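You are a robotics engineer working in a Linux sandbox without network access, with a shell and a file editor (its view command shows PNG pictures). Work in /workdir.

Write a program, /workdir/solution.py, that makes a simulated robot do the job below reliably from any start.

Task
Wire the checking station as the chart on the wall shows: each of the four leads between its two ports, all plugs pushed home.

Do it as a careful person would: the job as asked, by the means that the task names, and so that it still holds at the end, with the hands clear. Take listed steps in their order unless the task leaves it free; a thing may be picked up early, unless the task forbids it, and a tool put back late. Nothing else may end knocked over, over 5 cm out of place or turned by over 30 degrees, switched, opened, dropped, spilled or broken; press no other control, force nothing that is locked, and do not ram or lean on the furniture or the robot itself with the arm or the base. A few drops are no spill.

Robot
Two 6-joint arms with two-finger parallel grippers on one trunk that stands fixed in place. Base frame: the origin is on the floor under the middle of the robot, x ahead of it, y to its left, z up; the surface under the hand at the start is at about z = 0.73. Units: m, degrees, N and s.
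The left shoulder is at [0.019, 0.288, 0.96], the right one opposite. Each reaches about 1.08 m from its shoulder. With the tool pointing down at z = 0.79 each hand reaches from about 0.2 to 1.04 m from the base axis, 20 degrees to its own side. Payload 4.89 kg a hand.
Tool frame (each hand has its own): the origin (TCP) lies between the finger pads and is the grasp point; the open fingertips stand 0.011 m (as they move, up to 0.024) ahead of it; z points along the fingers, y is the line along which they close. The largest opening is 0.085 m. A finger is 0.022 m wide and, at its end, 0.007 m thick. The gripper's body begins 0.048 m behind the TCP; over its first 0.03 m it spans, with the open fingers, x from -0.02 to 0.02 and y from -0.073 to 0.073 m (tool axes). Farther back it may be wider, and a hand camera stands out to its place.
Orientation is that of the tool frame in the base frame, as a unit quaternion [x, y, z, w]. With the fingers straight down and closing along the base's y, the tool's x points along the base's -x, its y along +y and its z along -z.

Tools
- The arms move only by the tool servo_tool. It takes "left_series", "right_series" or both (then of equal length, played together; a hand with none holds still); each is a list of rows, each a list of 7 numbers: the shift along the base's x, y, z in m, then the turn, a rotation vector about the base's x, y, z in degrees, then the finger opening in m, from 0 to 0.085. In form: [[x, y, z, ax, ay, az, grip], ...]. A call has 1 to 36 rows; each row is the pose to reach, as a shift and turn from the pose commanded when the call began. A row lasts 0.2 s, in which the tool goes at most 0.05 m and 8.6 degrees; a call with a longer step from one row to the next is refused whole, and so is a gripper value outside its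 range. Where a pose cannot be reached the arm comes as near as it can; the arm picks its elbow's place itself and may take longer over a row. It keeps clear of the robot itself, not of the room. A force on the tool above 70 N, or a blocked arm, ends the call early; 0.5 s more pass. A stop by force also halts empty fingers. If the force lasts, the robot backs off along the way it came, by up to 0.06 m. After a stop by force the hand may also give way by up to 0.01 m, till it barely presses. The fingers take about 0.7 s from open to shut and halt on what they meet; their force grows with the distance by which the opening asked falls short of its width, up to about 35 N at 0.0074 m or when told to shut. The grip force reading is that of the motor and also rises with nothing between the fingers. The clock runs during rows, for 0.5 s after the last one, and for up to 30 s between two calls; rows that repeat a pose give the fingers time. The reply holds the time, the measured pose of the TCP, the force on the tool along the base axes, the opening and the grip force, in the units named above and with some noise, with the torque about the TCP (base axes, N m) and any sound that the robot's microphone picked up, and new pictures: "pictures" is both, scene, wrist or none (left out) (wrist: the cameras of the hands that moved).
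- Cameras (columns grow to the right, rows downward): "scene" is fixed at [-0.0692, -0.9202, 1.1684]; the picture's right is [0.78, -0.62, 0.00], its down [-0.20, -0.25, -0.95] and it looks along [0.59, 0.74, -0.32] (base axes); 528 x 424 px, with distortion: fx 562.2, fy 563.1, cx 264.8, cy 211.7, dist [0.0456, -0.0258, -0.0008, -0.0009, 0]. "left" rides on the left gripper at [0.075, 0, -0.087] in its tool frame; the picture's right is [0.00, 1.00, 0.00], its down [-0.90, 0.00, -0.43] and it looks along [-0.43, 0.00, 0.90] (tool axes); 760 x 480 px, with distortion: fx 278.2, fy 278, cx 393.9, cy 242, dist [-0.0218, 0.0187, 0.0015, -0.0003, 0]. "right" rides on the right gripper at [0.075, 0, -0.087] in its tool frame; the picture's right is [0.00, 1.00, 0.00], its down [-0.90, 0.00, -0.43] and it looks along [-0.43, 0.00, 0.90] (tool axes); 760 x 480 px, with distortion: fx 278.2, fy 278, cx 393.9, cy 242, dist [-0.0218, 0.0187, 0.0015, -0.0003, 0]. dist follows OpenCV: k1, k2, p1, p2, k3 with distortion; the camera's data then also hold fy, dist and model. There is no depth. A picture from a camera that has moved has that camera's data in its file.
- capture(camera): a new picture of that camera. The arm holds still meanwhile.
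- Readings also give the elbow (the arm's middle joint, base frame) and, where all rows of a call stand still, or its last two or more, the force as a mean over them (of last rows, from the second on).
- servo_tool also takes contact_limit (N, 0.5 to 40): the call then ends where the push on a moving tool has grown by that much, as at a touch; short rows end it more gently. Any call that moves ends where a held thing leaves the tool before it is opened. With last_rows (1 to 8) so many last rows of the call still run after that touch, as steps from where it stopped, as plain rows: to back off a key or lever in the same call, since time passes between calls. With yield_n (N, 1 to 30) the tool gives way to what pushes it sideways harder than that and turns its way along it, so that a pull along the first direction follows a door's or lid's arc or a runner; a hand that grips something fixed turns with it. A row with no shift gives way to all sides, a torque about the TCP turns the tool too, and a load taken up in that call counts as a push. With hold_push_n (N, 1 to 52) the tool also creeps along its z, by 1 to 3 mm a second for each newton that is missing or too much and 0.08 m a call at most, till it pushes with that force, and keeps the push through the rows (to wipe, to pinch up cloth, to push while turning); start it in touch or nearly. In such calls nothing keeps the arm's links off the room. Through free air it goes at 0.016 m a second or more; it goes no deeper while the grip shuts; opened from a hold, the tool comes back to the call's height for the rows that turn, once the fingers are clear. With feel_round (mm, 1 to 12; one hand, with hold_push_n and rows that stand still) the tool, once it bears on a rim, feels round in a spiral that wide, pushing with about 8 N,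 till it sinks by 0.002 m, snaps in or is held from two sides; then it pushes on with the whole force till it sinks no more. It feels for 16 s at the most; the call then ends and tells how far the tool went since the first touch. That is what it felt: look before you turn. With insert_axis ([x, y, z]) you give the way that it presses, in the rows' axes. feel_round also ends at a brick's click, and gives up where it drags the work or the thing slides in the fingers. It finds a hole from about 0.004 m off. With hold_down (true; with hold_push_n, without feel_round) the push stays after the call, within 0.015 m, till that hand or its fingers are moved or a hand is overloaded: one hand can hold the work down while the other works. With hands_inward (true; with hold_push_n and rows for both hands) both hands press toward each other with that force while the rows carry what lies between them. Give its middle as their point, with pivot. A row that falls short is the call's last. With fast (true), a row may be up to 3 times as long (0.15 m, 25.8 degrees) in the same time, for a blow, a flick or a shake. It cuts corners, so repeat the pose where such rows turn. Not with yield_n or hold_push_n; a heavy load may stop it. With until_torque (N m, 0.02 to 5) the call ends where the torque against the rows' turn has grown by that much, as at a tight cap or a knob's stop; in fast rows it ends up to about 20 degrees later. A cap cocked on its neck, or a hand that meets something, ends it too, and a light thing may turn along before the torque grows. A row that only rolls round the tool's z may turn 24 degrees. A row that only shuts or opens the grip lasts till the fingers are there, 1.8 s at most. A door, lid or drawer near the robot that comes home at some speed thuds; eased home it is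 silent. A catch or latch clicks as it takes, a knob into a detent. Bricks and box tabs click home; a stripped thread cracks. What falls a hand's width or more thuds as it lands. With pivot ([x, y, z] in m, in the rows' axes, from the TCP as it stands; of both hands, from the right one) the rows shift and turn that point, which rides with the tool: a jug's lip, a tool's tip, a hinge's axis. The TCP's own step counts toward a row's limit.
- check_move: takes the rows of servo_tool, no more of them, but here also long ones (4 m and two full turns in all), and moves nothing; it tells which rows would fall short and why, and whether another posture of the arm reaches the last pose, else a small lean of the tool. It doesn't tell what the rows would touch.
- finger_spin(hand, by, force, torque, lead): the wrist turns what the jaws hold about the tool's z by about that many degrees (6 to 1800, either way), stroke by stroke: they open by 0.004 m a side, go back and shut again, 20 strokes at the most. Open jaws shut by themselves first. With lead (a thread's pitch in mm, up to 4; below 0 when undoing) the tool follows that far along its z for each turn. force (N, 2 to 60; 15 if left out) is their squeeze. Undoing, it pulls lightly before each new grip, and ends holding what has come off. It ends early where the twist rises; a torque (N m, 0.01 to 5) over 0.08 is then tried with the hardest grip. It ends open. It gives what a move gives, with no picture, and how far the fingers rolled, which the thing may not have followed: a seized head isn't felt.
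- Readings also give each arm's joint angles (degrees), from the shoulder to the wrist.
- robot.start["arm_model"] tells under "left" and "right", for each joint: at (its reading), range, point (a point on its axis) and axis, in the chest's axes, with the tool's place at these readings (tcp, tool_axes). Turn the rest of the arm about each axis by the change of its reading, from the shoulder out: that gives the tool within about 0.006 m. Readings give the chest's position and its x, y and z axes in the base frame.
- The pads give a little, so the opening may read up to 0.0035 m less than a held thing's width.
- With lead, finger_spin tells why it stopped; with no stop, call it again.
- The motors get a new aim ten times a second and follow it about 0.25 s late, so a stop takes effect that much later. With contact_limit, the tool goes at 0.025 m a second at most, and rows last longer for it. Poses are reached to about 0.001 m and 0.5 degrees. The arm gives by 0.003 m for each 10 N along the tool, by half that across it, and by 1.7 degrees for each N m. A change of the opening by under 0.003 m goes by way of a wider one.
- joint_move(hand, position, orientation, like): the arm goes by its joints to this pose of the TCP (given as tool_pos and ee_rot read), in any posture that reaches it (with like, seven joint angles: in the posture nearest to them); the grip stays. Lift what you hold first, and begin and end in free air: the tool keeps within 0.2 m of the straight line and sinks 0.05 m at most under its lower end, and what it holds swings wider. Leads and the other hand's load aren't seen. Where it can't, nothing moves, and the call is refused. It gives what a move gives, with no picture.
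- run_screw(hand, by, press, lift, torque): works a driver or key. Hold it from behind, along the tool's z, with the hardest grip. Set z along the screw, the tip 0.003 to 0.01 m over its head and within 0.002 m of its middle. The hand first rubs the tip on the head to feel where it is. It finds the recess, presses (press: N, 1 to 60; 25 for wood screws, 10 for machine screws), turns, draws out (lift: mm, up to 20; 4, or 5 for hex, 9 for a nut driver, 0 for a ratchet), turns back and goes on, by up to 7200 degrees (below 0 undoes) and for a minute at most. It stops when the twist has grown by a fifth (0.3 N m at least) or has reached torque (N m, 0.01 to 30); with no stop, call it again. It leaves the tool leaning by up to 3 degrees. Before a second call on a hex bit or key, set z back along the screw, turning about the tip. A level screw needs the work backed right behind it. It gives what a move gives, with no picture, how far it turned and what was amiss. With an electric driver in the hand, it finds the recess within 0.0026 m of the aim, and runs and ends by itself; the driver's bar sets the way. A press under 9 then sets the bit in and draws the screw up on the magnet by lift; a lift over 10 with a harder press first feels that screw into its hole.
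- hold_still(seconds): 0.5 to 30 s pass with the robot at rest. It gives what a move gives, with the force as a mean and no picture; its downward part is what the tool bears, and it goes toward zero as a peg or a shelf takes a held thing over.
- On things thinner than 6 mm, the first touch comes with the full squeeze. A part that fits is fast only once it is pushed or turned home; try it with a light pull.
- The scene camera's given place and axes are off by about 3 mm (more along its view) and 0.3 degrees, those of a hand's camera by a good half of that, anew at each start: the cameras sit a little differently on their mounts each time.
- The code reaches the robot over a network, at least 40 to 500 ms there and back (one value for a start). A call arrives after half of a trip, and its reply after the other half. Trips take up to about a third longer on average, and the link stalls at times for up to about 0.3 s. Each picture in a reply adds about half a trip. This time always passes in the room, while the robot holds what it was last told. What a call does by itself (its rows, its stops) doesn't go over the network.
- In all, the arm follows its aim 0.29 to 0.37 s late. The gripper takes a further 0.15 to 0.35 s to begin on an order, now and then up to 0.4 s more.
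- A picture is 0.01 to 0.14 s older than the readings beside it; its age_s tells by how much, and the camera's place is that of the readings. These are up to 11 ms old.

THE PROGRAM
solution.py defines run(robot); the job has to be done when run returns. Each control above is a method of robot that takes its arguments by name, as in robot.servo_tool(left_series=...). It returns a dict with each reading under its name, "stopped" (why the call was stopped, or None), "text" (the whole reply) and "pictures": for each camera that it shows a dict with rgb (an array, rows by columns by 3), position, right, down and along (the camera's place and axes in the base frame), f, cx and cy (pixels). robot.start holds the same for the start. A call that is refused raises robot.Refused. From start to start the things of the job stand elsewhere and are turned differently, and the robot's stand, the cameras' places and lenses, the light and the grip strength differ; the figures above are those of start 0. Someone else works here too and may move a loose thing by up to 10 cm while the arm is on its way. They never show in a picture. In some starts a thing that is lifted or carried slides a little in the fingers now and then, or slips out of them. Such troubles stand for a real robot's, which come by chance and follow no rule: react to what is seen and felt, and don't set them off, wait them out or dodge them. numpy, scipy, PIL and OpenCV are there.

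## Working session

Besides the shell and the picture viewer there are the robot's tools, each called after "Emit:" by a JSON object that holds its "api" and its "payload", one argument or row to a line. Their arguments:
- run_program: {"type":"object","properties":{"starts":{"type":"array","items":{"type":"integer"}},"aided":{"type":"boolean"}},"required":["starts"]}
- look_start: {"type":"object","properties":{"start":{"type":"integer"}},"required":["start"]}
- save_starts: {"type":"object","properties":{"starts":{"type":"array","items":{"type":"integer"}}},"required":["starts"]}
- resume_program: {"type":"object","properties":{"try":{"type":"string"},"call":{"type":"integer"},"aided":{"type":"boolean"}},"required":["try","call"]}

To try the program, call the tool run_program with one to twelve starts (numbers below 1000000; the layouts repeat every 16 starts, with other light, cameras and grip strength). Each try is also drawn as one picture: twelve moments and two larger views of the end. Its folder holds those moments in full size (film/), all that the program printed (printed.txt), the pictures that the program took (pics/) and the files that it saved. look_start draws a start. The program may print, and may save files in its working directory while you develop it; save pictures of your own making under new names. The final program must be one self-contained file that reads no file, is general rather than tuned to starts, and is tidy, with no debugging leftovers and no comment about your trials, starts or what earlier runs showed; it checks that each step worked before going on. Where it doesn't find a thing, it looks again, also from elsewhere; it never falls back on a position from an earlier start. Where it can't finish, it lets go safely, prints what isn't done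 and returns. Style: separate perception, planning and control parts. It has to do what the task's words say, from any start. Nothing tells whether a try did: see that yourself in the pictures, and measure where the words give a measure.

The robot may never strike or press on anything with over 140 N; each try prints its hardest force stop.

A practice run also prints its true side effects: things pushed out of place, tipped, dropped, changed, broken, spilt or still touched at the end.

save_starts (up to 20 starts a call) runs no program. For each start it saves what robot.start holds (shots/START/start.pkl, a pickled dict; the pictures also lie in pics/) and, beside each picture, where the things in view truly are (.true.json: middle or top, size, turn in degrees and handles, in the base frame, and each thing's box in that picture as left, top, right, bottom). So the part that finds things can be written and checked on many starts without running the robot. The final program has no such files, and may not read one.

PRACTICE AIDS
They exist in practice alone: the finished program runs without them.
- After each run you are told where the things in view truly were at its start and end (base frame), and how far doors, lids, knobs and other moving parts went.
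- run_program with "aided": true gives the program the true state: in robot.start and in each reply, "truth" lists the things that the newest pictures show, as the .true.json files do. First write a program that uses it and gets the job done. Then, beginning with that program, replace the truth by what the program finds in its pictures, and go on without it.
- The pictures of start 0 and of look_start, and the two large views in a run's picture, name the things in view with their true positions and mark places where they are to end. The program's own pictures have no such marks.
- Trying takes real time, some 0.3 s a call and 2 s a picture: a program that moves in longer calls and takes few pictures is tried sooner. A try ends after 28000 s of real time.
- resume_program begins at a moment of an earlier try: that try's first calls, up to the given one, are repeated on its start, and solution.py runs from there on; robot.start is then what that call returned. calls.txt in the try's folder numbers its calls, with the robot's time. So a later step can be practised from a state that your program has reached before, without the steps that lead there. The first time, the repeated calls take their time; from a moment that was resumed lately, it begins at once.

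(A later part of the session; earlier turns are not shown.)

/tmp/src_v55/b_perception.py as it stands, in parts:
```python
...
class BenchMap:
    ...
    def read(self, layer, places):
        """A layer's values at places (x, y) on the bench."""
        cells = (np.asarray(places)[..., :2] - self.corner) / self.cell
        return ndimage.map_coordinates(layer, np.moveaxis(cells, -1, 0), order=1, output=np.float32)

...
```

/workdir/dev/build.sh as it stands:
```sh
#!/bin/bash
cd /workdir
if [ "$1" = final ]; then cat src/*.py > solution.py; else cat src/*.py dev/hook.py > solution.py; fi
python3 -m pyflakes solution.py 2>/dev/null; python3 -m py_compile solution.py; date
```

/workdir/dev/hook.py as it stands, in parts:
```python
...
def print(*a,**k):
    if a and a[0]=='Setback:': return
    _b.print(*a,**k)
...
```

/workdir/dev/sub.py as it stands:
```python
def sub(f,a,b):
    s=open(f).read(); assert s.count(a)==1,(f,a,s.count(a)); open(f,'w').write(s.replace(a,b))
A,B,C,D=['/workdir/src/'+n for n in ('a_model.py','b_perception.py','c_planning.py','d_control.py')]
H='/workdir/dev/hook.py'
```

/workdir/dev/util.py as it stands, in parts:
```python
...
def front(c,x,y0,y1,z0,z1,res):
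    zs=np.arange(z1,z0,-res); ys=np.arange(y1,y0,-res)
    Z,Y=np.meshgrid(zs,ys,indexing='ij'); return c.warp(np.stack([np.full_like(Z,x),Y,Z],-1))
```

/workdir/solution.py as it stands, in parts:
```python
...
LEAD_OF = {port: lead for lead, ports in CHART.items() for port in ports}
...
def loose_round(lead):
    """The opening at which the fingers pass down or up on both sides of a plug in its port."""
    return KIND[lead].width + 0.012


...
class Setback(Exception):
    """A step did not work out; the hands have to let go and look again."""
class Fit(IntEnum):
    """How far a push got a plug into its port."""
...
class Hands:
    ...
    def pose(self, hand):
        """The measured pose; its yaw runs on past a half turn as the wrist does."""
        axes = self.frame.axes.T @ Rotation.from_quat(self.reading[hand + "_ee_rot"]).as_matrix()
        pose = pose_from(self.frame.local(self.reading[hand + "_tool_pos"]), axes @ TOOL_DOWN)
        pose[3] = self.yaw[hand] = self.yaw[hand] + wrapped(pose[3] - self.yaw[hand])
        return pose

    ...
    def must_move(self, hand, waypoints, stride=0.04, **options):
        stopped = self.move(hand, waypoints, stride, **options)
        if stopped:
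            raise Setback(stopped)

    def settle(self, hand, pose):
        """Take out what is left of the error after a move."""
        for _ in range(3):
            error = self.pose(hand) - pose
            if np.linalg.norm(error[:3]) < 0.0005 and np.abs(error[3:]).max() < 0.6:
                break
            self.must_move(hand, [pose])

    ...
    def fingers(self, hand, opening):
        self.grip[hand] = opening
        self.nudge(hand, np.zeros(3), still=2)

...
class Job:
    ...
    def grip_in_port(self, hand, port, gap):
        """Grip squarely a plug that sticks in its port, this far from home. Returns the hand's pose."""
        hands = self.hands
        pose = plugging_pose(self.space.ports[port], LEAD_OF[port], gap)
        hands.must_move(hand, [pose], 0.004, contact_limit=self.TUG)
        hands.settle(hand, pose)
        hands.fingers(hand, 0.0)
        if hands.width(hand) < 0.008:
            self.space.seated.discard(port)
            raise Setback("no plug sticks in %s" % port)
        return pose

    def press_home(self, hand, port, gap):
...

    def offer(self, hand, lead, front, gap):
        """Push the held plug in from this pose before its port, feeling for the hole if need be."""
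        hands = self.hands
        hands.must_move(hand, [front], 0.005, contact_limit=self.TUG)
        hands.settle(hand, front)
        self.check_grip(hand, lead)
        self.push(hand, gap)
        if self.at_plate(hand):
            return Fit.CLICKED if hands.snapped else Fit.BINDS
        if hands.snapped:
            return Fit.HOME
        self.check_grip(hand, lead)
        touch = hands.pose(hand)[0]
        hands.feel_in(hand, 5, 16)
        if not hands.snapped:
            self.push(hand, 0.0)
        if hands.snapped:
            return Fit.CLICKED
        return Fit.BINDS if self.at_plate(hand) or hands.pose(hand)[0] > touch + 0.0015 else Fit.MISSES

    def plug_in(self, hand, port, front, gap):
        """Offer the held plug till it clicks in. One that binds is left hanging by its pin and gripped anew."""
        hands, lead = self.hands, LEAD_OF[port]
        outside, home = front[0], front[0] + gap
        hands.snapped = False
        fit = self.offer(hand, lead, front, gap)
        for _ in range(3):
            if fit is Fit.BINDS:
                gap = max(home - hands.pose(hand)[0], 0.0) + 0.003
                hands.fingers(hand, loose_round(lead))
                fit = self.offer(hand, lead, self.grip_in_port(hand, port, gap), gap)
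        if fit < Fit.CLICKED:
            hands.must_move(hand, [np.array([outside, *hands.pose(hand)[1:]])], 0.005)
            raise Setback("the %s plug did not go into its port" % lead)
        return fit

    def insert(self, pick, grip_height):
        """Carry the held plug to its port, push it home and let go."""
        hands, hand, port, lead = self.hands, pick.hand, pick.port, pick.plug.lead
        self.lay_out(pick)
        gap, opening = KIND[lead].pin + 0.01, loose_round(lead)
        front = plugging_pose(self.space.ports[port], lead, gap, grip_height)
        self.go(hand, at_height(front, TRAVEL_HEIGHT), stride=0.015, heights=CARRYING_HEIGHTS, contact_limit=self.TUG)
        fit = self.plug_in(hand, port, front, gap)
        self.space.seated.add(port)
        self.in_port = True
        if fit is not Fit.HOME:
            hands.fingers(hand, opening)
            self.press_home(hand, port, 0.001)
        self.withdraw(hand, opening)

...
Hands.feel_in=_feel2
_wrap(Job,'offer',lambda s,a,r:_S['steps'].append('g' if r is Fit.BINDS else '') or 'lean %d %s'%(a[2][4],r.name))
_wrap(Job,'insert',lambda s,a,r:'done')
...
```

```bash
cd /workdir; python3 - <<'EOF'
import glob,re
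for f in sorted(glob.glob('/workdir/runs/03[012]_*/log.txt')):
    L=open(f).read().split('\n')
    for i,l in enumerate(L):
        if l.startswith('offer') and 'BINDS' in l:
            lead=[x for x in L[:i] if x.startswith('look_closely')][-1].split()[2][:5]
            inj=[x for x in L[:i] if x.startswith('INJECT slide')][-1][13:]
            rows=[x for x in L[i-4:i] if x.startswith('   #') and 'look' not in x][-3:]
            def xyz(x): return ' '.join('%.1f'%(float(v)*1e3) for v in re.search(r'\[(.*?)\]',x)[1].split(',')[::2])+('S' if 'stopped' in x else '-')
            went=re.search(r'touch: (\[.*?\])',' '.join(rows))
            why=re.search(r'feel_round.: 5\} (.{0,75})',' '.join(rows))
            nxt=[x for x in L[i+1:] if x.startswith(('offer','SETBACK'))][0]
            print(f.split('/')[-2][1:].replace('_start','-'),lead,inj,'|',' ; '.join(map(xyz,rows)),went and went[1],(why[1][28:62] if why and 'stopped' in why[1] else ''),'->',nxt[-22:])
EOF
grep -n '^inspect\|SETBACK\|^next_step' runs/032_start184/log.txt | cut -c1-150
```

```text
30-177 blue( -1.9 -7.4 | -39.0 62.4S ; -33.5 59.2S ; -31.3 59.4S [0.0054, -0.0008, -0.0035] ): it sank and bears again, or is  -> er (0.0s) lean 25 HOME
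30-177 black -2.8 10.7 | -38.8 63.7S ; -30.5 71.6S ; -30.3 71.8S [0.0084, -0.0021, 0.0077] ): it sank and bears again, or is  -> er (0.0s) lean 25 HOME
30-177 black -5.4 3.0 | -44.4 63.1S ; -34.6 66.7S ; -34.5 66.8S [0.0098, -0.0002, 0.0038] ): it sank and bears again, or is  -> er (0.1s) lean 25 HOME
30-183 blue( -3.6 7.1 | -36.0 65.0S ; -30.0 69.4S ; -29.7 69.6S [0.0056, -0.0005, 0.0043] : it sank and bears again, or is h -> er (0.0s) lean 25 HOME
30-187 black 4.8 12.6 | -29.8 64.6S ; -22.1 71.3S ; -21.6 71.6S [0.0078, 0.0011, 0.0069] ): it sank and bears again, or is  ->  (0.0s) lean 25 STICKS
30-190 white 2.9 9.9 | -29.1 63.1S ; -21.4 69.9S ; -20.2 69.9S [0.0078, -0.0002, 0.0068] ): it sank and bears again, or is  -> er (0.0s) lean 25 HOME
30-190 black 5.1 6.9 | -31.7 64.3S ; -24.0 69.6S ; -23.5 69.9S [0.0078, -0.0005, 0.0055] ): it sank and bears again, or is  ->  (0.0s) lean 25 STICKS
30-190 black 4.0 7.0 | -33.9 64.1S ; -26.0 69.1S ; -25.5 69.4S [0.0078, 0.0001, 0.0051] ): it sank and bears again, or is  -> er (0.0s) lean 25 HOME
31-192 blue( 1.3 9.2 | -27.0 64.0S ; -22.1 69.0S ; -21.7 69.3S [0.005, 0.0, 0.0054] : it sank and bears again, or is h -> er (0.0s) lean 25 HOME
31-193 blue( 5.0 -11.1 | -33.2 64.3S ; -27.2 59.8S ; -26.6 59.8S [0.006, 0.0021, -0.0045] ): it sank and bears again, or is  -> er (0.0s) lean 25 HOME
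31-195 black -3.6 1.7 | -42.5 65.2S ; -33.6 69.1S ; -32.7 68.9S [0.0084, -0.0004, 0.0038] ): it sank and bears again, or is  -> er (0.0s) lean 25 HOME
31-197 white -5.3 4.8 | -37.0 64.7S ; -34.6 60.7- ; -22.4 62.2- [0.0022, 0.0032, -0.0039]  ->  in power unit COUNTER
31-197 black -4.0 -5.1 | -44.3 64.5S ; -35.2 61.4S ; -34.5 61.8S [0.0088, 0.0001, -0.0028] ): it sank and bears again, or is  -> er (0.0s) lean 25 HOME
31-198 black 5.6 -10.3 | -36.1 63.1S ; -27.0 59.8S ; -26.3 59.9S [0.0089, -0.0003, -0.0031] ): it sank and bears again, or is  -> er (0.0s) lean 25 HOME
31-198 red(- 1.0 9.8 | -30.0 63.1S ; -24.6 68.1S ; -23.7 68.3S [0.0055, -0.0007, 0.0053] : it sank and bears again, or is h -> er (0.0s) lean 25 HOME
32-184 red(- -4.6 6.5 | -34.5 64.5S ; -26.6 70.4S ; -26.3 70.5S [0.008, 0.0007, 0.006] : it sank and bears again, or is h -> y as much as was asked
32-184 red(- 3.3 5.0 | -23.8 66.3S ; -19.4 70.1S ; -19.3 70.2S [0.0045, 0.003, 0.0037] : it sank and bears again, or is h -> y as much as was asked
32-184 red(- 4.8 2.8 | -44.5 64.8- ; -44.1 65.0- ; -18.7 65.6S None  -> ks in power unit LIGHT
32-184 black 2.9 9.0 | -32.9 63.5S ; -25.9 68.9S ; -25.6 69.1S [0.0071, 0.0005, 0.0056] ): it sank and bears again, or is  -> er (0.0s) lean 25 HOME
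32-184 black -3.7 1.4 | -32.2 65.9S ; -29.1 68.4S ; -28.8 68.7S [0.0026, -0.0004, 0.0022] ): it sank and bears again, or is  -> er (0.0s) lean 25 HOME
32-184 white -1.6 12.9 | -30.3 65.3S ; -29.7 68.1- ; -24.0 70.7S [0.0007, 0.0035, 0.0027]  ->  in power unit COUNTER
32-184 blue( 5.5 11.7 | -23.4 63.1S ; -18.3 68.7S ; -18.0 69.0S [0.0049, -0.0008, 0.0056] : it sank and bears again, or is h -> er (0.0s) lean 25 HOME
32-185 white 3.8 7.4 | -26.6 63.8S ; -18.6 68.2S ; -18.5 68.3S [0.008, -0.0004, 0.0045] ): it sank and bears again, or is  -> er (0.0s) lean 25 HOME
32-185 black 4.4 -11.5 | -38.9 65.5S ; -30.6 59.3- ; -29.0 59.5S [0.0082, -0.0002, -0.0055]  -> er (0.0s) lean 25 HOME
32-185 blue( 0.2 12.8 | -28.0 62.5S ; -23.0 69.2S ; -22.7 69.4S [0.0051, -0.0005, 0.007] ): it sank and bears again, or is  -> er (0.0s) lean 25 HOME
32-185 red(- 0.9 -10.5 | -36.1 63.4S ; -30.4 59.6S ; -29.6 59.8S [0.0054, -0.0002, -0.0038] : it sank and bears again, or is h -> er (0.0s) lean 25 HOME
32-196 black 2.6 5.8 | -33.8 64.6S ; -26.0 68.2S ; -25.8 68.4S [0.0077, 0.0002, 0.0039] ): it sank and bears again, or is  -> er (0.0s) lean 25 HOME
32-196 blue( 2.5 9.8 | -26.7 64.6S ; -21.2 70.6S ; -20.9 70.7S [0.0057, 0.0003, 0.0059] : it sank and bears again, or is h -> (0.0s) lean 25 CLICKED
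32-196 blue( 4.5 7.9 | -25.0 64.3S ; -17.2 69.6S ; -16.9 69.8S [0.0083, 0.0001, 0.0057] ): it sank and bears again, or is  -> er (0.0s) lean 25 HOME
32-197 red(- 4.5 11.4 | -25.2 62.4S ; -19.8 68.4S ; -19.8 68.4S [0.005, 0.0003, 0.0056] : it sank and bears again, or is h -> (0.0s) lean 25 CLICKED
32-197 red(- -2.3 -11.5 | -41.2 62.0S ; -34.9 57.5S ; -32.9 57.7S [0.006, 0.0003, -0.0045] : it sank and bears again, or is h -> er (0.0s) lean 25 HOME
32-197 blue( -3.2 12.0 | -34.0 65.0S ; -25.0 75.8S ; -24.9 75.9S [0.0087, -0.0005, 0.0108] ): it sank and bears again, or is  -> er (0.0s) lean 25 HOME
32-197 black -1.0 -11.5 | -45.2 62.2S ; -36.8 57.7S ; -36.3 57.8S [0.0084, -0.0015, -0.0045] ): it sank and bears again, or is  -> er (0.0s) lean 25 HOME
32-197 black -5.1 6.8 | -42.9 66.1S ; -15.6 64.9- ; -15.6 64.9S [0.0271, -0.0017, -0.0013]  -> ks in count button OUT
32-197 black 4.0 -10.6 | -38.0 63.1S ; -30.5 58.2S ; -30.1 58.1S [0.0076, 0.0004, -0.005] ): it sank and bears again, or is  -> er (0.0s) lean 25 HOME
32-199 black -1.1 -10.0 | -43.2 61.8S ; -34.6 57.8S ; -33.4 57.9S [0.0085, 0.0001, -0.0037] ): it sank and bears again, or is  -> (0.0s) lean 25 CLICKED
32-199 red(- -0.9 11.6 | -29.3 62.4S ; -22.6 71.9S ; -22.4 72.1S [0.0069, 0.0006, 0.0096] : it sank and bears again, or is h -> (0.0s) lean 25 CLICKED
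27:next_step (1.2s) T left red [-0.058, 0.442, 71.5, 12.0] -> [-0.095, 0.457, 119.507]
42:next_step (0.1s) LICK left red(-0.079,0.417,280 q0.77 n84) -> light panel POWER open 0.025 cost 0 [-0.18, 0.39, 70.0] over []
73:next_step (0.1s) PICK left red(-0.220,0.342,253 q0.78 n81) -> power unit LIGHT open 0.025 cost 0  over []
101:SETBACK in offer stopped in row 2 (left hand): the force on the tool changed by as much as was asked
111:next_step (0.9s) T left red [-0.094, 0.466, 2.5, 0.0] -> [-0.15, 0.409, 22.988]
118:SETBACK in tow the fingers did not close on the red cable
126:next_step (0.7s) T left red [-0.081, 0.468, 15.0, 0.0] -> [-0.119, 0.376, 49.112]
153:next_step (0.1s) PICK left red(-0.113,0.412,-5 q0.76 n84) -> power unit LIGHT open 0.025 cost 0  over [] NOT FUSSY
180:SETBACK in offer stopped in row 2 (left hand): the force on the tool changed by as much as was asked
190:next_step (0.1s) PICK left red(-0.106,0.490,54 q0.75 n82) -> power unit LIGHT open 0.025 cost 0  over [] NOT FUSSY
212:SETBACK in insert no plug sticks in power unit LIGHT
220:next_step (0.6s) T left red [-0.057, 0.407, 60.679, 12.0] -> [-0.117, 0.407, 35.162] NOT FUSSY
235:next_step (0.1s) PICK left red(-0.060,0.450,28 q0.77 n80) -> power unit LIGHT open 0.025 cost 0  over [] NOT FUSSY
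261:next_step (0.1s) LICK right black(-0.193,-0.040,246 q0.80 n84) -> piece counter BUTTON open 0.025 cost 0 [-0.16, -0.1, 75.0] over []
280:SETBACK in offer stopped in row 5 (right hand): the force on the tool changed by as much as was asked
290:next_step (0.1s) LICK right black(-0.208,-0.165,276 q0.80 n84) -> piece counter BUTTON open 0.025 cost 0 [-0.18, -0.1, 70.0] over []
332:next_step (0.1s) PICK right black(-0.185,-0.161,264 q0.78 n82) -> count button OUT open 0.025 cost 0  over []
368:next_step (0.1s) LICK right white(-0.114,0.293,82 q0.66 n84) -> piece counter POWER open 0.029 cost 0 [-0.18, 0.36, -70.0] over ['black']
408:next_step (0.1s) PICK left white(-0.213,0.412,104 q0.63 n84) -> power unit COUNTER open 0.029 cost 0  over []
434:SETBACK in insert no plug sticks in power unit COUNTER
442:next_step (0.1s) PICK left white(-0.024,0.389,30 q0.68 n84) -> power unit COUNTER open 0.029 cost 0  over []
478:next_step (0.2s) LICK left blue(-0.054,0.824,76 q0.78 n84) -> power unit VACUUM open 0.025 cost 0 [-0.18, 0.24, 70.0] over ['red']
522:next_step (0.1s) PICK right blue(-0.190,0.182,265 q0.66 n84) -> thread vacuum POWER open 0.025 cost 0  over []
571:inspect (0.5s) doubt {}
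```

```bash
cd /workdir; f=runs/032_start184/log.txt; sed -n '84,104p;162,182p;196,213p;268,282p;496,521p' $f | sed 's/stopped in \(row [0-9]*\).*asked[^[]*/STOP \1 /' | cut -c1-200
```

```text
take (0.1s) 0.0287
   #69 t213 l [-0.0424, 0.4886, 0.0884] [0.0, 25.2, -0.0] F[-0.3, 0.5, -1.0] w0.0133 {'contact_limit': 6.0}  
   #70 t215 l [-0.0434, 0.49, 0.0643] [0.0, 25.2, -0.0] F[-0.3, 0.1, -0.2] w0.0133 {'contact_limit': 6.0}  
   #71 t216 l [-0.0446, 0.4896, 0.0642] [0.0, 25.2, -0.0] F[-0.6, -0.1, 0.0] w0.0133   
   #72 t218 l [-0.0434, 0.4886, 0.0635] [0.1, 24.5, 0.1] F[-0.1, 0.1, 0.4] w0.0133   
   #73 t219 l [-0.0446, 0.4881, 0.0642] [0.0, 25.2, -0.0] F[-0.9, 0.0, -0.9] w0.0133   
   #74 t222 l [-0.0345, 0.4886, 0.0645] [0.0, 24.6, -0.0] F[-2.2, 0.1, -0.3] w0.0133 {'contact_limit': 17} STOP row 11 
   #75 t230 l [-0.0266, 0.4891, 0.0704] [-0.3, 20.5, 0.6] F[-9.4, 0.2, 1.4] w0.0126 {'hold_push_n': 16, 'feel_round': 5} stopped in row 4 (left hand): it sank and bears again, or is held from two side
   #76 t231 l [-0.0263, 0.489, 0.0705] [-0.3, 20.2, 0.6] F[-0.8, -0.1, -0.6] w0.0126 {'contact_limit': 17} STOP row 5 
offer (0.0s) lean 25 BINDS
   #77 t233 l [-0.0264, 0.489, 0.0705] [-0.3, 20.2, 0.6] F[-0.4, 0.0, -0.0] w0.0248   
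   #78 t235 l [-0.0277, 0.4889, 0.0636] [-0.4, 25.2, 0.0] F[0.2, -0.3, -0.2] w0.0248 {'contact_limit': 6.0}  
   #79 t236 l [-0.0295, 0.4897, 0.0637] [0.2, 25.2, 0.0] F[0.3, -0.4, 0.4] w0.0248   
   #80 t237 l [-0.0289, 0.4888, 0.0626] [0.2, 25.2, 0.0] F[0.3, 0.3, 0.3] w0.0248   
   #81 t239 l [-0.0305, 0.4892, 0.0633] [0.2, 24.8, -0.2] F[0.1, -0.0, 0.1] w0.0248   
   #82 t241 l [-0.0304, 0.4894, 0.0634] [-0.1, 24.8, -0.1] F[-0.1, 0.3, 0.1] w0.0133   
   #83 t242 l [-0.0303, 0.4892, 0.0635] [0.1, 24.5, 0.1] F[0.2, 0.9, 0.1] w0.0133 {'contact_limit': 6.0} STOP row 2 
SETBACK in offer STOP row 2 
   #84 t243 l [-0.0318, 0.4893, 0.0637] [0.1, 24.4, 0.1] F[-4.3, 0.7, 0.3] w0.0133 {'contact_limit': 6.0} STOP row 1 
   #85 t244 l [-0.0318, 0.4894, 0.0636] [-0.1, 24.5, -0.1] F[-3.9, -1.9, 1.1] w0.0130 {'contact_limit': 4} STOP row 2 
   #86 t246 l [-0.0301, 0.4904, 0.0636] [-0.1, 24.5, -0.1] F[-0.8, -0.6, -0.0] w0.0227   
   #134 t369 l [-0.124, 0.4137, 0.0875] [-5.2, 25.1, -0.4] F[-0.7, -0.7, -0.7] w0.0135 {'contact_limit': 6.0}  
take (0.1s) 0.0285
   #135 t375 l [-0.0434, 0.4889, 0.0883] [0.3, 25.0, -0.1] F[-0.4, -0.3, -0.1] w0.0135 {'contact_limit': 6.0}  
   #136 t377 l [-0.0454, 0.4898, 0.0635] [0.3, 25.0, -0.1] F[1.2, 0.1, -1.0] w0.0135 {'contact_limit': 6.0}  
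   #137 t378 l [-0.0444, 0.4883, 0.0637] [-0.2, 25.0, 0.6] F[-0.6, 0.0, -0.9] w0.0126   
   #138 t379 l [-0.0442, 0.4897, 0.0636] [-0.1, 25.0, -0.1] F[0.3, -0.4, -0.3] w0.0126   
   #139 t381 l [-0.0437, 0.4892, 0.0649] [-0.1, 25.0, -0.1] F[-1.0, -1.0, -0.3] w0.0126   
   #140 t384 l [-0.0238, 0.489, 0.0663] [0.4, 24.8, 0.3] F[2.9, 3.2, 0.5] w0.0126 {'contact_limit': 17} STOP row 14 
   #141 t401 l [-0.0194, 0.4919, 0.0701] [-1.0, 16.6, -4.7] F[-8.5, 0.0, 0.7] w0.0126 {'hold_push_n': 16, 'feel_round': 5} stopped in row 4 (left hand): it sank and bears again, or is held from two si
   #142 t402 l [-0.0193, 0.4919, 0.0702] [-1.1, 16.3, -4.7] F[-4.4, 0.2, 0.4] w0.0126 {'contact_limit': 17} STOP row 6 
offer (0.0s) lean 25 BINDS
   #143 t404 l [-0.0186, 0.491, 0.07] [-1.0, 16.4, -4.6] F[-0.8, 0.5, -0.1] w0.0250   
   #144 t406 l [-0.0269, 0.4891, 0.064] [0.0, 25.2, -0.0] F[-0.7, -0.2, -0.3] w0.0250 {'contact_limit': 6.0}  
   #145 t408 l [-0.0277, 0.49, 0.0632] [0.0, 25.2, -0.0] F[1.2, 0.4, -0.2] w0.0250   
   #146 t409 l [-0.0271, 0.4893, 0.0631] [0.0, 25.2, -0.0] F[-0.0, -0.1, 0.1] w0.0250   
   #147 t410 l [-0.0275, 0.4899, 0.0644] [-0.0, 24.5, 0.2] F[1.3, 0.6, -0.6] w0.0250   
   #148 t412 l [-0.0282, 0.4896, 0.0643] [0.1, 24.5, 0.2] F[-0.5, 0.1, 0.0] w0.0137   
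   #149 t414 l [-0.0285, 0.4896, 0.0639] [-0.1, 25.2, 0.2] F[-0.5, 1.0, 0.1] w0.0137 {'contact_limit': 6.0} STOP row 2 
SETBACK in offer STOP row 2 
   #150 t418 l [-0.1103, 0.4896, 0.0638] [-0.1, 25.2, 0.2] F[0.1, -0.2, 0.8] w0.0134 {'contact_limit': 6.0}  
   #151 t420 l [-0.1103, 0.4899, 0.038] [-0.1, 25.1, 0.2] F[0.2, -0.8, 1.9] w0.0134 {'contact_limit': 4} STOP row 8 
INJECT slide 4.8 2.8
   #162 t444 l [-0.1091, 0.4887, 0.0437] [51.7, 27.4, -0.2] F[-0.6, -0.4, 0.2] w0.0254   
   #163 t447 l [-0.1099, 0.488, 0.0296] [51.8, 28.0, 0.1] F[-0.5, -0.4, 0.5] w0.0254 {'contact_limit': 4}  
   #164 t449 l [-0.1099, 0.4881, 0.0296] [51.3, 28.0, 0.1] F[0.3, 0.1, -0.2] w0.0130   
   #165 t452 l [-0.1112, 0.4829, 0.0868] [51.6, 25.1, 0.1] F[0.5, -0.0, 0.5] w0.0130 {'contact_limit': 6.0}  
take (0.1s) 0.0296
   #166 t456 l [-0.0456, 0.4895, 0.0884] [0.2, 25.0, -0.4] F[0.2, -0.8, 0.2] w0.0130 {'contact_limit': 6.0}  
   #167 t458 l [-0.043, 0.489, 0.0651] [-0.0, 25.2, 0.1] F[0.6, 0.1, 0.0] w0.0130 {'contact_limit': 6.0}  
   #168 t459 l [-0.0445, 0.4895, 0.0648] [-0.0, 25.2, 0.1] F[0.3, -0.5, -0.4] w0.0130   
   #169 t461 l [-0.0441, 0.4893, 0.065] [-0.1, 24.5, 0.2] F[-1.5, 0.5, 0.1] w0.0130   
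   #170 t465 l [-0.0187, 0.4897, 0.0656] [-0.1, 23.7, 0.2] F[-1.2, -0.1, -0.9] w0.0130 {'contact_limit': 17} STOP row 17 
offer (0.0s) lean 25 BINDS
   #171 t467 l [-0.0187, 0.4897, 0.0656] [-0.1, 23.7, 0.2] F[-0.1, -0.1, -0.2] w0.0247   
   #172 t469 l [-0.0279, 0.4887, 0.0636] [-0.1, 25.2, -0.0] F[-0.0, -1.4, -0.5] w0.0247 {'contact_limit': 6.0}  
   #173 t470 l [-0.0279, 0.4888, 0.0636] [-0.1, 25.2, -0.0] F[0.1, -0.4, -0.2] w0.0247   
   #174 t472 l [-0.0279, 0.4888, 0.0636] [-0.1, 25.2, -0.0] F[-0.1, 0.2, -0.2] w0.0000   
SETBACK in insert no plug sticks in power unit LIGHT
   #175 t474 l [-0.0279, 0.4888, 0.0636] [-0.1, 25.2, -0.0] F[-0.0, -0.1, -0.0] w0.0200   
INJECT slide -5.6 -11.0
   #217 t574 r [-0.1866, -0.024, 0.0446] [-116.6, 14.0, -0.3] F[0.6, 0.5, -0.1] w0.0250   
   #218 t576 r [-0.1856, -0.0236, 0.0273] [-117.2, 14.0, -0.2] F[0.1, -0.2, 0.3] w0.0250 {'contact_limit': 4}  
   #219 t578 r [-0.1857, -0.0235, 0.0274] [-117.1, 14.2, 0.2] F[0.3, -0.1, 0.2] w0.0132   
   #220 t581 r [-0.1882, -0.0306, 0.0883] [-117.1, 25.0, -0.1] F[-0.9, 0.5, 0.4] w0.0132 {'contact_limit': 6.0}  
take (0.1s) 0.0274
   #221 t598 r [-0.1289, 0.1911, 0.4068] [-114.9, 24.9, 0.1] F[-0.1, -0.8, -0.4] w0.0132 {'contact_limit': 6.0}  
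   #222 t609 r [-0.1452, 0.0104, 0.4408] [7.4, 24.8, -0.3] F[-1.4, 0.5, -0.2] w0.0128 {'contact_limit': 6.0}  
   #223 t622 r [-0.14, -0.0094, 0.3199] [75.0, 25.4, 0.2] F[-0.1, -0.1, -0.2] w0.0134 {'contact_limit': 6.0}  
   #224 t633 r [-0.0807, 0.1024, 0.1184] [37.4, 24.6, 0.2] F[0.7, 0.8, 0.0] w0.0128 {'contact_limit': 6.0}  
   #225 t636 r [-0.05, 0.1018, 0.0896] [0.3, 25.0, -0.1] F[-4.2, -0.2, 0.4] w0.0128 {'contact_limit': 6.0}  
   #226 t638 r [-0.0502, 0.1027, 0.0788] [0.3, 24.7, -0.1] F[-4.8, 0.2, -1.7] w0.0128 {'contact_limit': 6.0} STOP row 5 
SETBACK in offer STOP row 5 
   #227 t641 r [-0.107, 0.1029, 0.0804] [-0.2, 25.1, -0.1] F[0.4, -0.0, 0.5] w0.0128 {'contact_limit': 6.0}  
   #228 t644 r [-0.1075, 0.1026, 0.0304] [-0.2, 25.1, -0.1] F[0.3, -0.5, -0.7] w0.0128 {'contact_limit': 4}  
   #398 t1179 l [-0.0439, 0.435, 0.0614] [-0.0, 25.3, -0.3] F[-0.1, 1.2, -0.2] w0.0131   
   #399 t1180 l [-0.044, 0.4347, 0.0622] [-0.0, 25.0, 0.2] F[-0.5, 0.0, 0.4] w0.0129   
   #400 t1184 l [-0.0234, 0.4355, 0.0631] [-0.0, 24.6, 0.2] F[-3.3, 0.0, 1.3] w0.0129 {'contact_limit': 17} STOP row 16 
   #401 t1194 l [-0.0183, 0.435, 0.0687] [0.0, 21.9, 0.4] F[-8.7, 0.1, 1.5] w0.0129 {'hold_push_n': 16, 'feel_round': 5} stopped in row 4 (left hand): it sank and bears again, or is held from two side
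   #402 t1196 l [-0.018, 0.435, 0.069] [-0.1, 21.3, 0.5] F[-0.7, 0.3, -1.2] w0.0129 {'contact_limit': 17} STOP row 5 
offer (0.1s) lean 25 BINDS
   #403 t1198 l [-0.018, 0.4357, 0.0688] [-0.1, 21.9, 0.3] F[-2.7, 1.0, 0.1] w0.0248   
   #404 t1199 l [-0.0264, 0.4352, 0.062] [0.2, 25.2, 0.1] F[1.0, 0.2, 0.1] w0.0248 {'contact_limit': 6.0}  
   #405 t1201 l [-0.0283, 0.4339, 0.0631] [0.2, 24.7, -0.1] F[0.0, 0.2, -0.1] w0.0248   
   #406 t1202 l [-0.0272, 0.4344, 0.0639] [-0.3, 25.1, 0.0] F[-0.4, 1.5, 0.0] w0.0248   
   #407 t1203 l [-0.028, 0.4355, 0.0636] [0.2, 25.1, 0.1] F[-1.3, -0.2, -1.0] w0.0248   
   #408 t1206 l [-0.0281, 0.4354, 0.0636] [0.2, 25.1, 0.0] F[-0.3, -0.5, -0.1] w0.0130   
   #409 t1207 l [-0.028, 0.4352, 0.0636] [0.3, 25.1, 0.2] F[-2.4, 1.2, -0.4] w0.0130 {'contact_limit': 6.0}  
   #410 t1208 l [-0.028, 0.4354, 0.0637] [-0.1, 24.9, -0.0] F[0.3, 3.2, 0.0] w0.0127   
   #411 t1210 l [-0.0279, 0.4352, 0.0639] [-0.0, 24.7, 0.2] F[-6.0, 7.6, 1.0] w0.0127   
   #412 t1211 l [-0.028, 0.4353, 0.0637] [-0.0, 25.0, -0.3] F[-8.6, 6.5, 2.5] w0.0127   
   #413 t1213 l [-0.0233, 0.4351, 0.0631] [0.0, 24.8, -0.0] F[-2.5, 3.5, -0.4] w0.0132 {'contact_limit': 17} STOP row 7 ['heard: snap']
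offer (0.0s) lean 25 HOME
   #414 t1215 l [-0.0231, 0.4326, 0.0631] [-0.4, 25.2, -0.5] F[-0.8, 1.4, 0.0] w0.0250   
   #415 t1216 l [-0.0232, 0.4331, 0.0882] [-0.4, 25.2, -0.5] F[-0.1, 0.2, -0.4] w0.0250   
insert (0.3s) done
   #416 t1219 l [-0.0828, 0.5916, 0.2949] [-0.1, -6.8, -0.1] F[-0.1, 0.0, -0.1] w0.0201   
   #417 look 56 left bench_from
   #418 t1223 r [-0.0852, 0.1009, 0.2944] [0.1, -7.0, -0.1] F[-0.1, 0.0, 0.0] w0.0202   
   #419 look 57 right bench_from
survey (2.5s) blue(-0.190,0.182,265 q0.66 n84)
```

```bash
cd /workdir; python3 - <<'EOF'
exec(open('dev/sub.py').read())
sub(D,'''    def offer(self, hand, lead, front, gap):
        """Push the held plug in from this pose before its port, feeling for the hole if need be."""
        hands = self.hands
        hands.must_move(hand, [front], 0.005, contact_limit=self.TUG)
        hands.settle(hand, front)
''','''    def offer(self, hand, lead, gap):
        """Push in the held plug, which is this far from home, feeling for the hole if need be."""
        hands = self.hands
''')
s=open(D).read()
a=s.index('    def plug_in(self'); b=s.index('    def insert(self')
s=s[:a]+'''    def plug_in(self, hand, port, front, gap):
        """Offer the held plug till it clicks in. One that binds is left hanging by its pin and gripped anew."""
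        hands, lead, home = self.hands, LEAD_OF[port], front[0] + gap
        hands.must_move(hand, [front], 0.005, contact_limit=self.TUG)
        hands.settle(hand, front)
        hands.snapped = False
        fit = self.offer(hand, lead, gap)
        for _ in range(3):
            if fit is Fit.BINDS:
                gap = max(home - hands.pose(hand)[0], 0.0) + 0.003
                hands.fingers(hand, loose_round(lead))
                self.grip_in_port(hand, port, gap)
                fit = min(self.offer(hand, lead, gap), Fit.CLICKED)
        if fit < Fit.CLICKED:
            hands.must_move(hand, [np.array([front[0], *hands.pose(hand)[1:]])], 0.005)
            raise Setback("the %s plug did not go into its port" % lead)
        return fit

'''+s[b:]
open(D,'w').write(s)
sub(D,'''"""Grip squarely a plug that sticks in its port, this far from home. Returns the hand's pose."""''','''"""Grip squarely a plug that sticks in its port, this far from home."""''')
sub(D,'''            raise Setback("no plug sticks in %s" % port)
        return pose
''','''            raise Setback("no plug sticks in %s" % port)
''')
sub(H,"'lean %d %s'%(a[2][4],r.name)","r.name")
EOF
awk 'length>120' src/*.py; dev/build.sh; cat dev/fault.py >> solution.py; echo "_PDROP,_PSLIDE,_ANG=0,1,13" >> solution.py; python3 -m py_compile solution.py
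```

```text
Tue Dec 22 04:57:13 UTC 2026
```

Emit:
{"api": "run_program", "payload": {
  "starts": [184,178,181,189,175]
}}

```text
start 184: the program ran to its end; ended at 879 s after 310 calls; force stops 0; side effects: none; picture: runs/033_start184/film.png
truly, at the start (base frame, m): red lead middle [0.569, 0.245, 0.733]; red lead plug middle [0.61, 0.416, 0.736], turned -12.0 degrees; red lead plug middle [0.536, 0.072, 0.736], turned 168.0 degrees; blue lead middle [0.507, 0.321, 0.733]; blue lead plug middle [0.549, 0.492, 0.736], turned -12.0 degrees; blue lead plug middle [0.473, 0.149, 0.736], turned 168.0 degrees; white lead middle [0.475, -0.207, 0.732]; white lead plug middle [0.491, -0.038, 0.735], turned -8.0 degrees; white lead plug middle [0.479, -0.375, 0.735], turned 173.0 degrees; black lead middle [0.482, -0.208, 0.734]; black lead plug middle [0.553, -0.043, 0.736], turned -20.0 degrees; black lead plug middle [0.409, -0.373, 0.736], turned 155.0 degrees
truly, at the end (base frame, m): red lead middle [0.502, 0.211, 0.75]; red lead plug middle [0.591, 0.159, 0.772], turned -90.0 degrees; red lead plug middle [0.591, 0.26, 0.772], turned -90.0 degrees; blue lead middle [0.501, 0.023, 0.749]; blue lead plug middle [0.591, 0.105, 0.772], turned -90.0 degrees; blue lead plug middle [0.59, -0.06, 0.771], turned -90.0 degrees; white lead middle [0.512, -0.06, 0.752]; white lead plug middle [0.59, -0.172, 0.773], turned -90.0 degrees; black lead middle [0.503, -0.279, 0.75]; black lead plug middle [0.593, -0.33, 0.772], turned -90.0 degrees; black lead plug middle [0.593, -0.228, 0.772], turned -90.0 degrees
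All four leads are plugged in and checked.
TL(~0)P(~6)fghL(~5)fghP(~2)hL(~-5)P(~-10)!P(~9)fghL(~1)P(~-9)fgh 213MB

start 178: the program ran to its end; ended at 744 s after 272 calls; force stops 0; side effects: none; picture: runs/033_start178/film.png
truly, at the start (base frame, m): red lead middle [0.66, 0.259, 0.734]; red lead plug middle [0.647, 0.433, 0.736], turned 7.0 degrees; red lead plug middle [0.686, 0.085, 0.736], turned -170.0 degrees; blue lead middle [0.622, 0.213, 0.733]; blue lead plug middle [0.695, 0.362, 0.736], turned -14.0 degrees; blue lead plug middle [0.576, 0.051, 0.736], turned 172.0 degrees; white lead middle [0.647, -0.232, 0.732]; white lead plug middle [0.648, -0.056, 0.735], turned 1.0 degrees; white lead plug middle [0.653, -0.407, 0.735], turned -179.0 degrees; black lead middle [0.5, -0.215, 0.733]; black lead plug middle [0.487, -0.037, 0.736], turned 6.0 degrees; black lead plug middle [0.522, -0.391, 0.736], turned -174.0 degrees
truly, at the end (base frame, m): red lead middle [0.601, 0.209, 0.749]; red lead plug middle [0.69, 0.159, 0.771], turned -90.0 degrees; red lead plug middle [0.69, 0.26, 0.771], turned -90.0 degrees; blue lead middle [0.609, 0.023, 0.748]; blue lead plug middle [0.691, -0.06, 0.771], turned -90.0 degrees; blue lead plug middle [0.691, 0.105, 0.772], turned -91.0 degrees; white lead middle [0.611, -0.06, 0.751]; white lead plug middle [0.69, 0.051, 0.772], turned -90.0 degrees; white lead plug middle [0.69, -0.172, 0.772], turned -90.0 degrees; black lead middle [0.603, -0.278, 0.749]; black lead plug middle [0.693, -0.33, 0.772], turned -90.0 degrees; black lead plug middle [0.693, -0.228, 0.772], turned -90.0 degrees
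All four leads are plugged in and checked.
L(~-10)fghP(~-3)L(~2)P(~-7)fhTL(~-1)P(~0)hL(~2)hP(~4)fgh 204MB

start 181: the program ran to its end; ended at 882 s after 335 calls; force stops 0; side effects: none; picture: runs/033_start181/film.png
truly, at the start (base frame, m): red lead middle [0.493, 0.254, 0.733]; red lead plug middle [0.47, 0.428, 0.736], turned 9.0 degrees; red lead plug middle [0.523, 0.081, 0.736], turned -171.0 degrees; blue lead middle [0.35, 0.195, 0.733]; blue lead plug middle [0.341, 0.37, 0.736], turned 4.0 degrees; blue lead plug middle [0.367, 0.02, 0.736], turned -176.0 degrees; white lead middle [0.47, -0.175, 0.733]; white lead plug middle [0.504, -0.001, 0.735], turned -7.0 degrees; white lead plug middle [0.459, -0.349, 0.735], turned 173.0 degrees; black lead middle [0.521, -0.275, 0.733]; black lead plug middle [0.499, -0.097, 0.736], turned 11.0 degrees; black lead plug middle [0.566, -0.447, 0.736], turned -169.0 degrees
truly, at the end (base frame, m): red lead middle [0.444, 0.209, 0.75]; red lead plug middle [0.541, 0.26, 0.772], turned -90.0 degrees; red lead plug middle [0.54, 0.159, 0.771], turned -90.0 degrees; blue lead middle [0.459, 0.022, 0.747]; blue lead plug middle [0.54, -0.06, 0.771], turned -90.0 degrees; blue lead plug middle [0.54, 0.105, 0.772], turned -90.0 degrees; white lead middle [0.468, -0.056, 0.756]; white lead plug middle [0.54, -0.172, 0.773], turned -90.0 degrees; white lead plug middle [0.54, 0.051, 0.772], turned -89.0 degrees; black lead middle [0.451, -0.274, 0.749]; black lead plug middle [0.543, -0.33, 0.772], turned -90.0 degrees; black lead plug middle [0.543, -0.228, 0.772], turned -90.0 degrees
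All four leads are plugged in and checked.
L(~-12)f!L(~2)P(~4)fhL(~6)fhP(~-11)fhL(~-4)ghP(~-1)hTL(~6)fghP(~-11)fgh 205MB

start 189: the program ran to its end; ended at 708 s after 249 calls; force stops 0; side effects: none; picture: runs/033_start189/film.png
truly, at the start (base frame, m): red lead middle [0.532, 0.174, 0.733]; red lead plug middle [0.496, 0.346, 0.736], turned 13.0 degrees; red lead plug middle [0.576, 0.003, 0.736], turned -167.0 degrees; blue lead middle [0.468, 0.258, 0.733]; blue lead plug middle [0.442, 0.432, 0.736], turned 10.0 degrees; blue lead plug middle [0.503, 0.086, 0.736], turned -170.0 degrees; white lead middle [0.48, -0.224, 0.732]; white lead plug middle [0.484, -0.048, 0.735], turned 0.0 degrees; white lead plug middle [0.484, -0.399, 0.735], turned 180.0 degrees; black lead middle [0.419, -0.123, 0.733]; black lead plug middle [0.417, 0.055, 0.736], turned 2.0 degrees; black lead plug middle [0.429, -0.301, 0.736], turned -178.0 degrees
truly, at the end (base frame, m): red lead middle [0.501, 0.26, 0.752]; red lead plug middle [0.591, 0.209, 0.771], turned -90.0 degrees; red lead plug middle [0.59, 0.31, 0.773], turned -90.0 degrees; blue lead middle [0.509, 0.072, 0.748]; blue lead plug middle [0.591, -0.01, 0.772], turned -90.0 degrees; blue lead plug middle [0.591, 0.155, 0.771], turned -90.0 degrees; white lead middle [0.518, -0.01, 0.753]; white lead plug middle [0.59, -0.122, 0.771], turned -90.0 degrees; white lead plug middle [0.59, 0.101, 0.773], turned -89.0 degrees; black lead middle [0.503, -0.228, 0.75]; black lead plug middle [0.593, -0.28, 0.772], turned -90.0 degrees; black lead plug middle [0.593, -0.178, 0.772], turned -90.0 degrees
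All four leads are plugged in and checked.
L(~3)P(~-5)fhL(~-2)P(~9)fghL(~6)fhP(~-6)fhL(~-4)fhP(~0) 199MB

start 175: the program ran to its end; ended at 818 s after 271 calls; force stops 0; side effects: none; picture: runs/033_start175/film.png
truly, at the start (base frame, m): red lead middle [0.487, 0.17, 0.734]; red lead plug middle [0.48, 0.346, 0.736], turned 0.0 degrees; red lead plug middle [0.483, -0.006, 0.736], turned -180.0 degrees; blue lead middle [0.517, 0.346, 0.733]; blue lead plug middle [0.578, 0.511, 0.736], turned -19.0 degrees; blue lead plug middle [0.463, 0.179, 0.736], turned 161.0 degrees; white lead middle [0.554, -0.163, 0.732]; white lead plug middle [0.554, 0.012, 0.735], turned 1.0 degrees; white lead plug middle [0.562, -0.339, 0.735], turned -179.0 degrees; black lead middle [0.477, -0.085, 0.733]; black lead plug middle [0.527, 0.085, 0.736], turned -15.0 degrees; black lead plug middle [0.434, -0.258, 0.736], turned 165.0 degrees
truly, at the end (base frame, m): red lead middle [0.555, 0.258, 0.75]; red lead plug middle [0.641, 0.209, 0.772], turned -90.0 degrees; red lead plug middle [0.641, 0.31, 0.772], turned -90.0 degrees; blue lead middle [0.55, 0.073, 0.749]; blue lead plug middle [0.641, 0.155, 0.772], turned -90.0 degrees; blue lead plug middle [0.64, -0.01, 0.771], turned -90.0 degrees; white lead middle [0.568, -0.01, 0.757]; white lead plug middle [0.64, -0.122, 0.773], turned -90.0 degrees; white lead plug middle [0.64, 0.101, 0.771], turned -90.0 degrees; black lead middle [0.552, -0.228, 0.75]; black lead plug middle [0.643, -0.28, 0.772], turned -90.0 degrees; black lead plug middle [0.643, -0.178, 0.772], turned -90.0 degrees
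All four leads are plugged in and checked.
L(~9)fghP(~9)fghL(~-11)fhP(~6)fhL(~-3)fghP(~-1)L(~-6)fhP(~-1) 205MB
```

```bash
cd /workdir; rm -rf /tmp/src_v56 dev/src_v56; cp -r src /tmp/src_v56; cp -r src dev/src_v56; dev/build.sh final; wc -l solution.py; awk 'length>120' solution.py; grep -n -i 'truth\|open(\|pickle\|debug\|trial \|start [0-9]\|runs\? \|TODO\|print(' solution.py; python3 - <<'EOF'
import ast,re,collections
s=open('/workdir/solution.py').read(); t=ast.parse(s)
names=[n.name for n in ast.walk(t) if isinstance(n,(ast.FunctionDef,ast.ClassDef))]+[x.id for n in t.body if isinstance(n,ast.Assign) for x in n.targets if isinstance(x,ast.Name)]
print('unused:',[n for n in names if len(re.findall(r'\b%s\b'%n,s))<2])
EOF
md5sum solution.py; grep -n '#' solution.py | grep -v '====\|----' | cut -c1-130
```

```text
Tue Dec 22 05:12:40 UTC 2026
1687 solution.py
349:            scores = [score(trial) for trial in trials]
1198:        """The measured pose; its yaw runs on past a half turn as the wrist does."""
1658:                print("Setback:", setback)
1680:        print("Stopped:", setback)
1683:        print("All four leads are plugged in and checked.")
1685:        print("Not done: no plug in " + ", ".join(empty))
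1687:        print("Not done: the plugs are in, but not all were seen or felt to be home.")
unused: ['run']
22e3cf80d9ce73f6aefa1108346d1ff7  solution.py
21:# The equipment
26:# The chart on the wall: each lead with its two ports, the left one first.
35:# Where along the row each port is looked for; its place is then measured.
44:# Boxes (x0, x1, y0, y1, z0, z1) round the devices.
46:    [0.0, 0.072, -0.037, 0.037, 0.0, 0.071],    # count button
47:    [0.016, 0.056, -0.02, 0.02, 0.0, 0.094],    # its cap
48:    [0.0, 0.082, 0.071, 0.188, 0.0, 0.121],     # piece counter
49:    [0.0, 0.102, 0.219, 0.317, 0.0, 0.071],     # thread vacuum
50:    [0.007, 0.095, 0.224, 0.312, 0.0, 0.175],   # its drum
51:    [0.008, 0.066, 0.254, 0.282, 0.0, 0.218],   # its nozzle
52:    [0.0, 0.092, 0.349, 0.517, 0.0, 0.072],     # power unit
53:    [0.0, 0.122, 0.549, 0.707, 0.0, 0.073],     # light panel
56:BENCH = (-0.297, 0.17, -0.28, 0.94)             # x0, x1, y0, y1
58:# A plug: its body's width and height, its pin's length, and half the width and height of its hole.
66:HALF_BODY = 0.013      # from the middle of a plug's body to either end of it
67:SLEEVE_END = 0.025     # from that middle back to where the cable leaves the sleeve
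68:BODY_END = 0.027       # from the plate to the outer end of a body that is home
71:# The hand's camera in the tool frame, and the angle between its view and the fingers.
76:# In the robot's base frame: where an idle hand waits, and a box round the trunk.
146:# Perception
298:    mix = [1.0, 0.0, -1.0] if lead in ("red", "blue") else [1.0, 1.0, 1.0]      # hue stands gloss better
357:TRACE_STEP = 0.004      # between the points of a plug's cable
429:        if lead == "white":     # its shaded sides need not be any brighter than the bench
431:        beyond = whole.copy()   # the body has to end where the pin begins
553:# Planning
556:LEAN = 25.0            # a hand that holds a plug leans back by this much, to clear the tall devices
557:FINGER_REACH = 0.024   # how far the nearly shut fingers reach past the TCP
558:FINGER_HALF = 0.011    # half a finger's width
559:GRIP_AHEAD = 0.0115    # how far ahead of the TCP the middle of a gripped plug's body lies
560:TRAVEL_HEIGHT = 0.088  # a TCP this high carries fingers and plug over the seated plugs and their cables
561:HIGH = 0.295           # a TCP this high is over everything on the bench
562:CARRYING_HEIGHTS = (0.0, 0.13)                      # the heights that a hand may rise to on its way, with a plug
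563:TRAVEL_HEIGHTS = (*CARRYING_HEIGHTS, 0.2, HIGH)     # and without one
564:NARROW = 0.02          # the fingers' opening on the way and round a cable
567:POSE_WEIGHTS = np.array([1, 1, 1, 0.002, 0.002, 0.002])     # to sum up how two poses differ
569:# A lead that hangs from the hand is laid out along this arc: the TCP's distance from the free plug, and its height.
572:# Ways to pinch a cable, the surest first: the fingers' yaw against the cable, their lean and their opening.
659:    for x0, x1 in ((-0.06, -0.04), (0.062, 0.096)):     # the block on one side, the camera on the other
695:        self.barred = []        # poses that the robot's own check found out of reach
760:        self.seated = set()     # ports that hold their plugs
852:        self.courses = {lead: NOWHERE for lead in CHART}    # points along each lead, its plugs included
946:        self.missed = []        # where plugs lie that could not be gripped, carried or plugged in
947:        self.towed = []         # the tows that were tried
948:        self.tipped = 0         # how often a plug was taken to be tipped over
949:        self.fussy = True       # whether the fingers must have bare bench to come down on
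1094:            for end in filter(None, (plug, partner)):      # an end that the cable is pushed at goes astray
1098:            if anchor is not None:      # a cable that is left too slack springs back
1170:# Control
1180:    BINDS = 1       # the pin is in the hole, but has not clicked
1181:    CLICKED = 2     # it has clicked under a push that was askew or cut short, and gets another
1281:    TUG = 6.0           # N; a pull on a lead stays under the force that draws a plug out
1287:        self.hand = "right"     # the hand that moved last
1288:        self.in_port = False    # whether the plug in its fingers sticks in a port
1289:        self.firm = set()       # ports whose plugs did not give when pushed once more
1290:        self.idle = 0           # surveys that showed nothing that could be done
```

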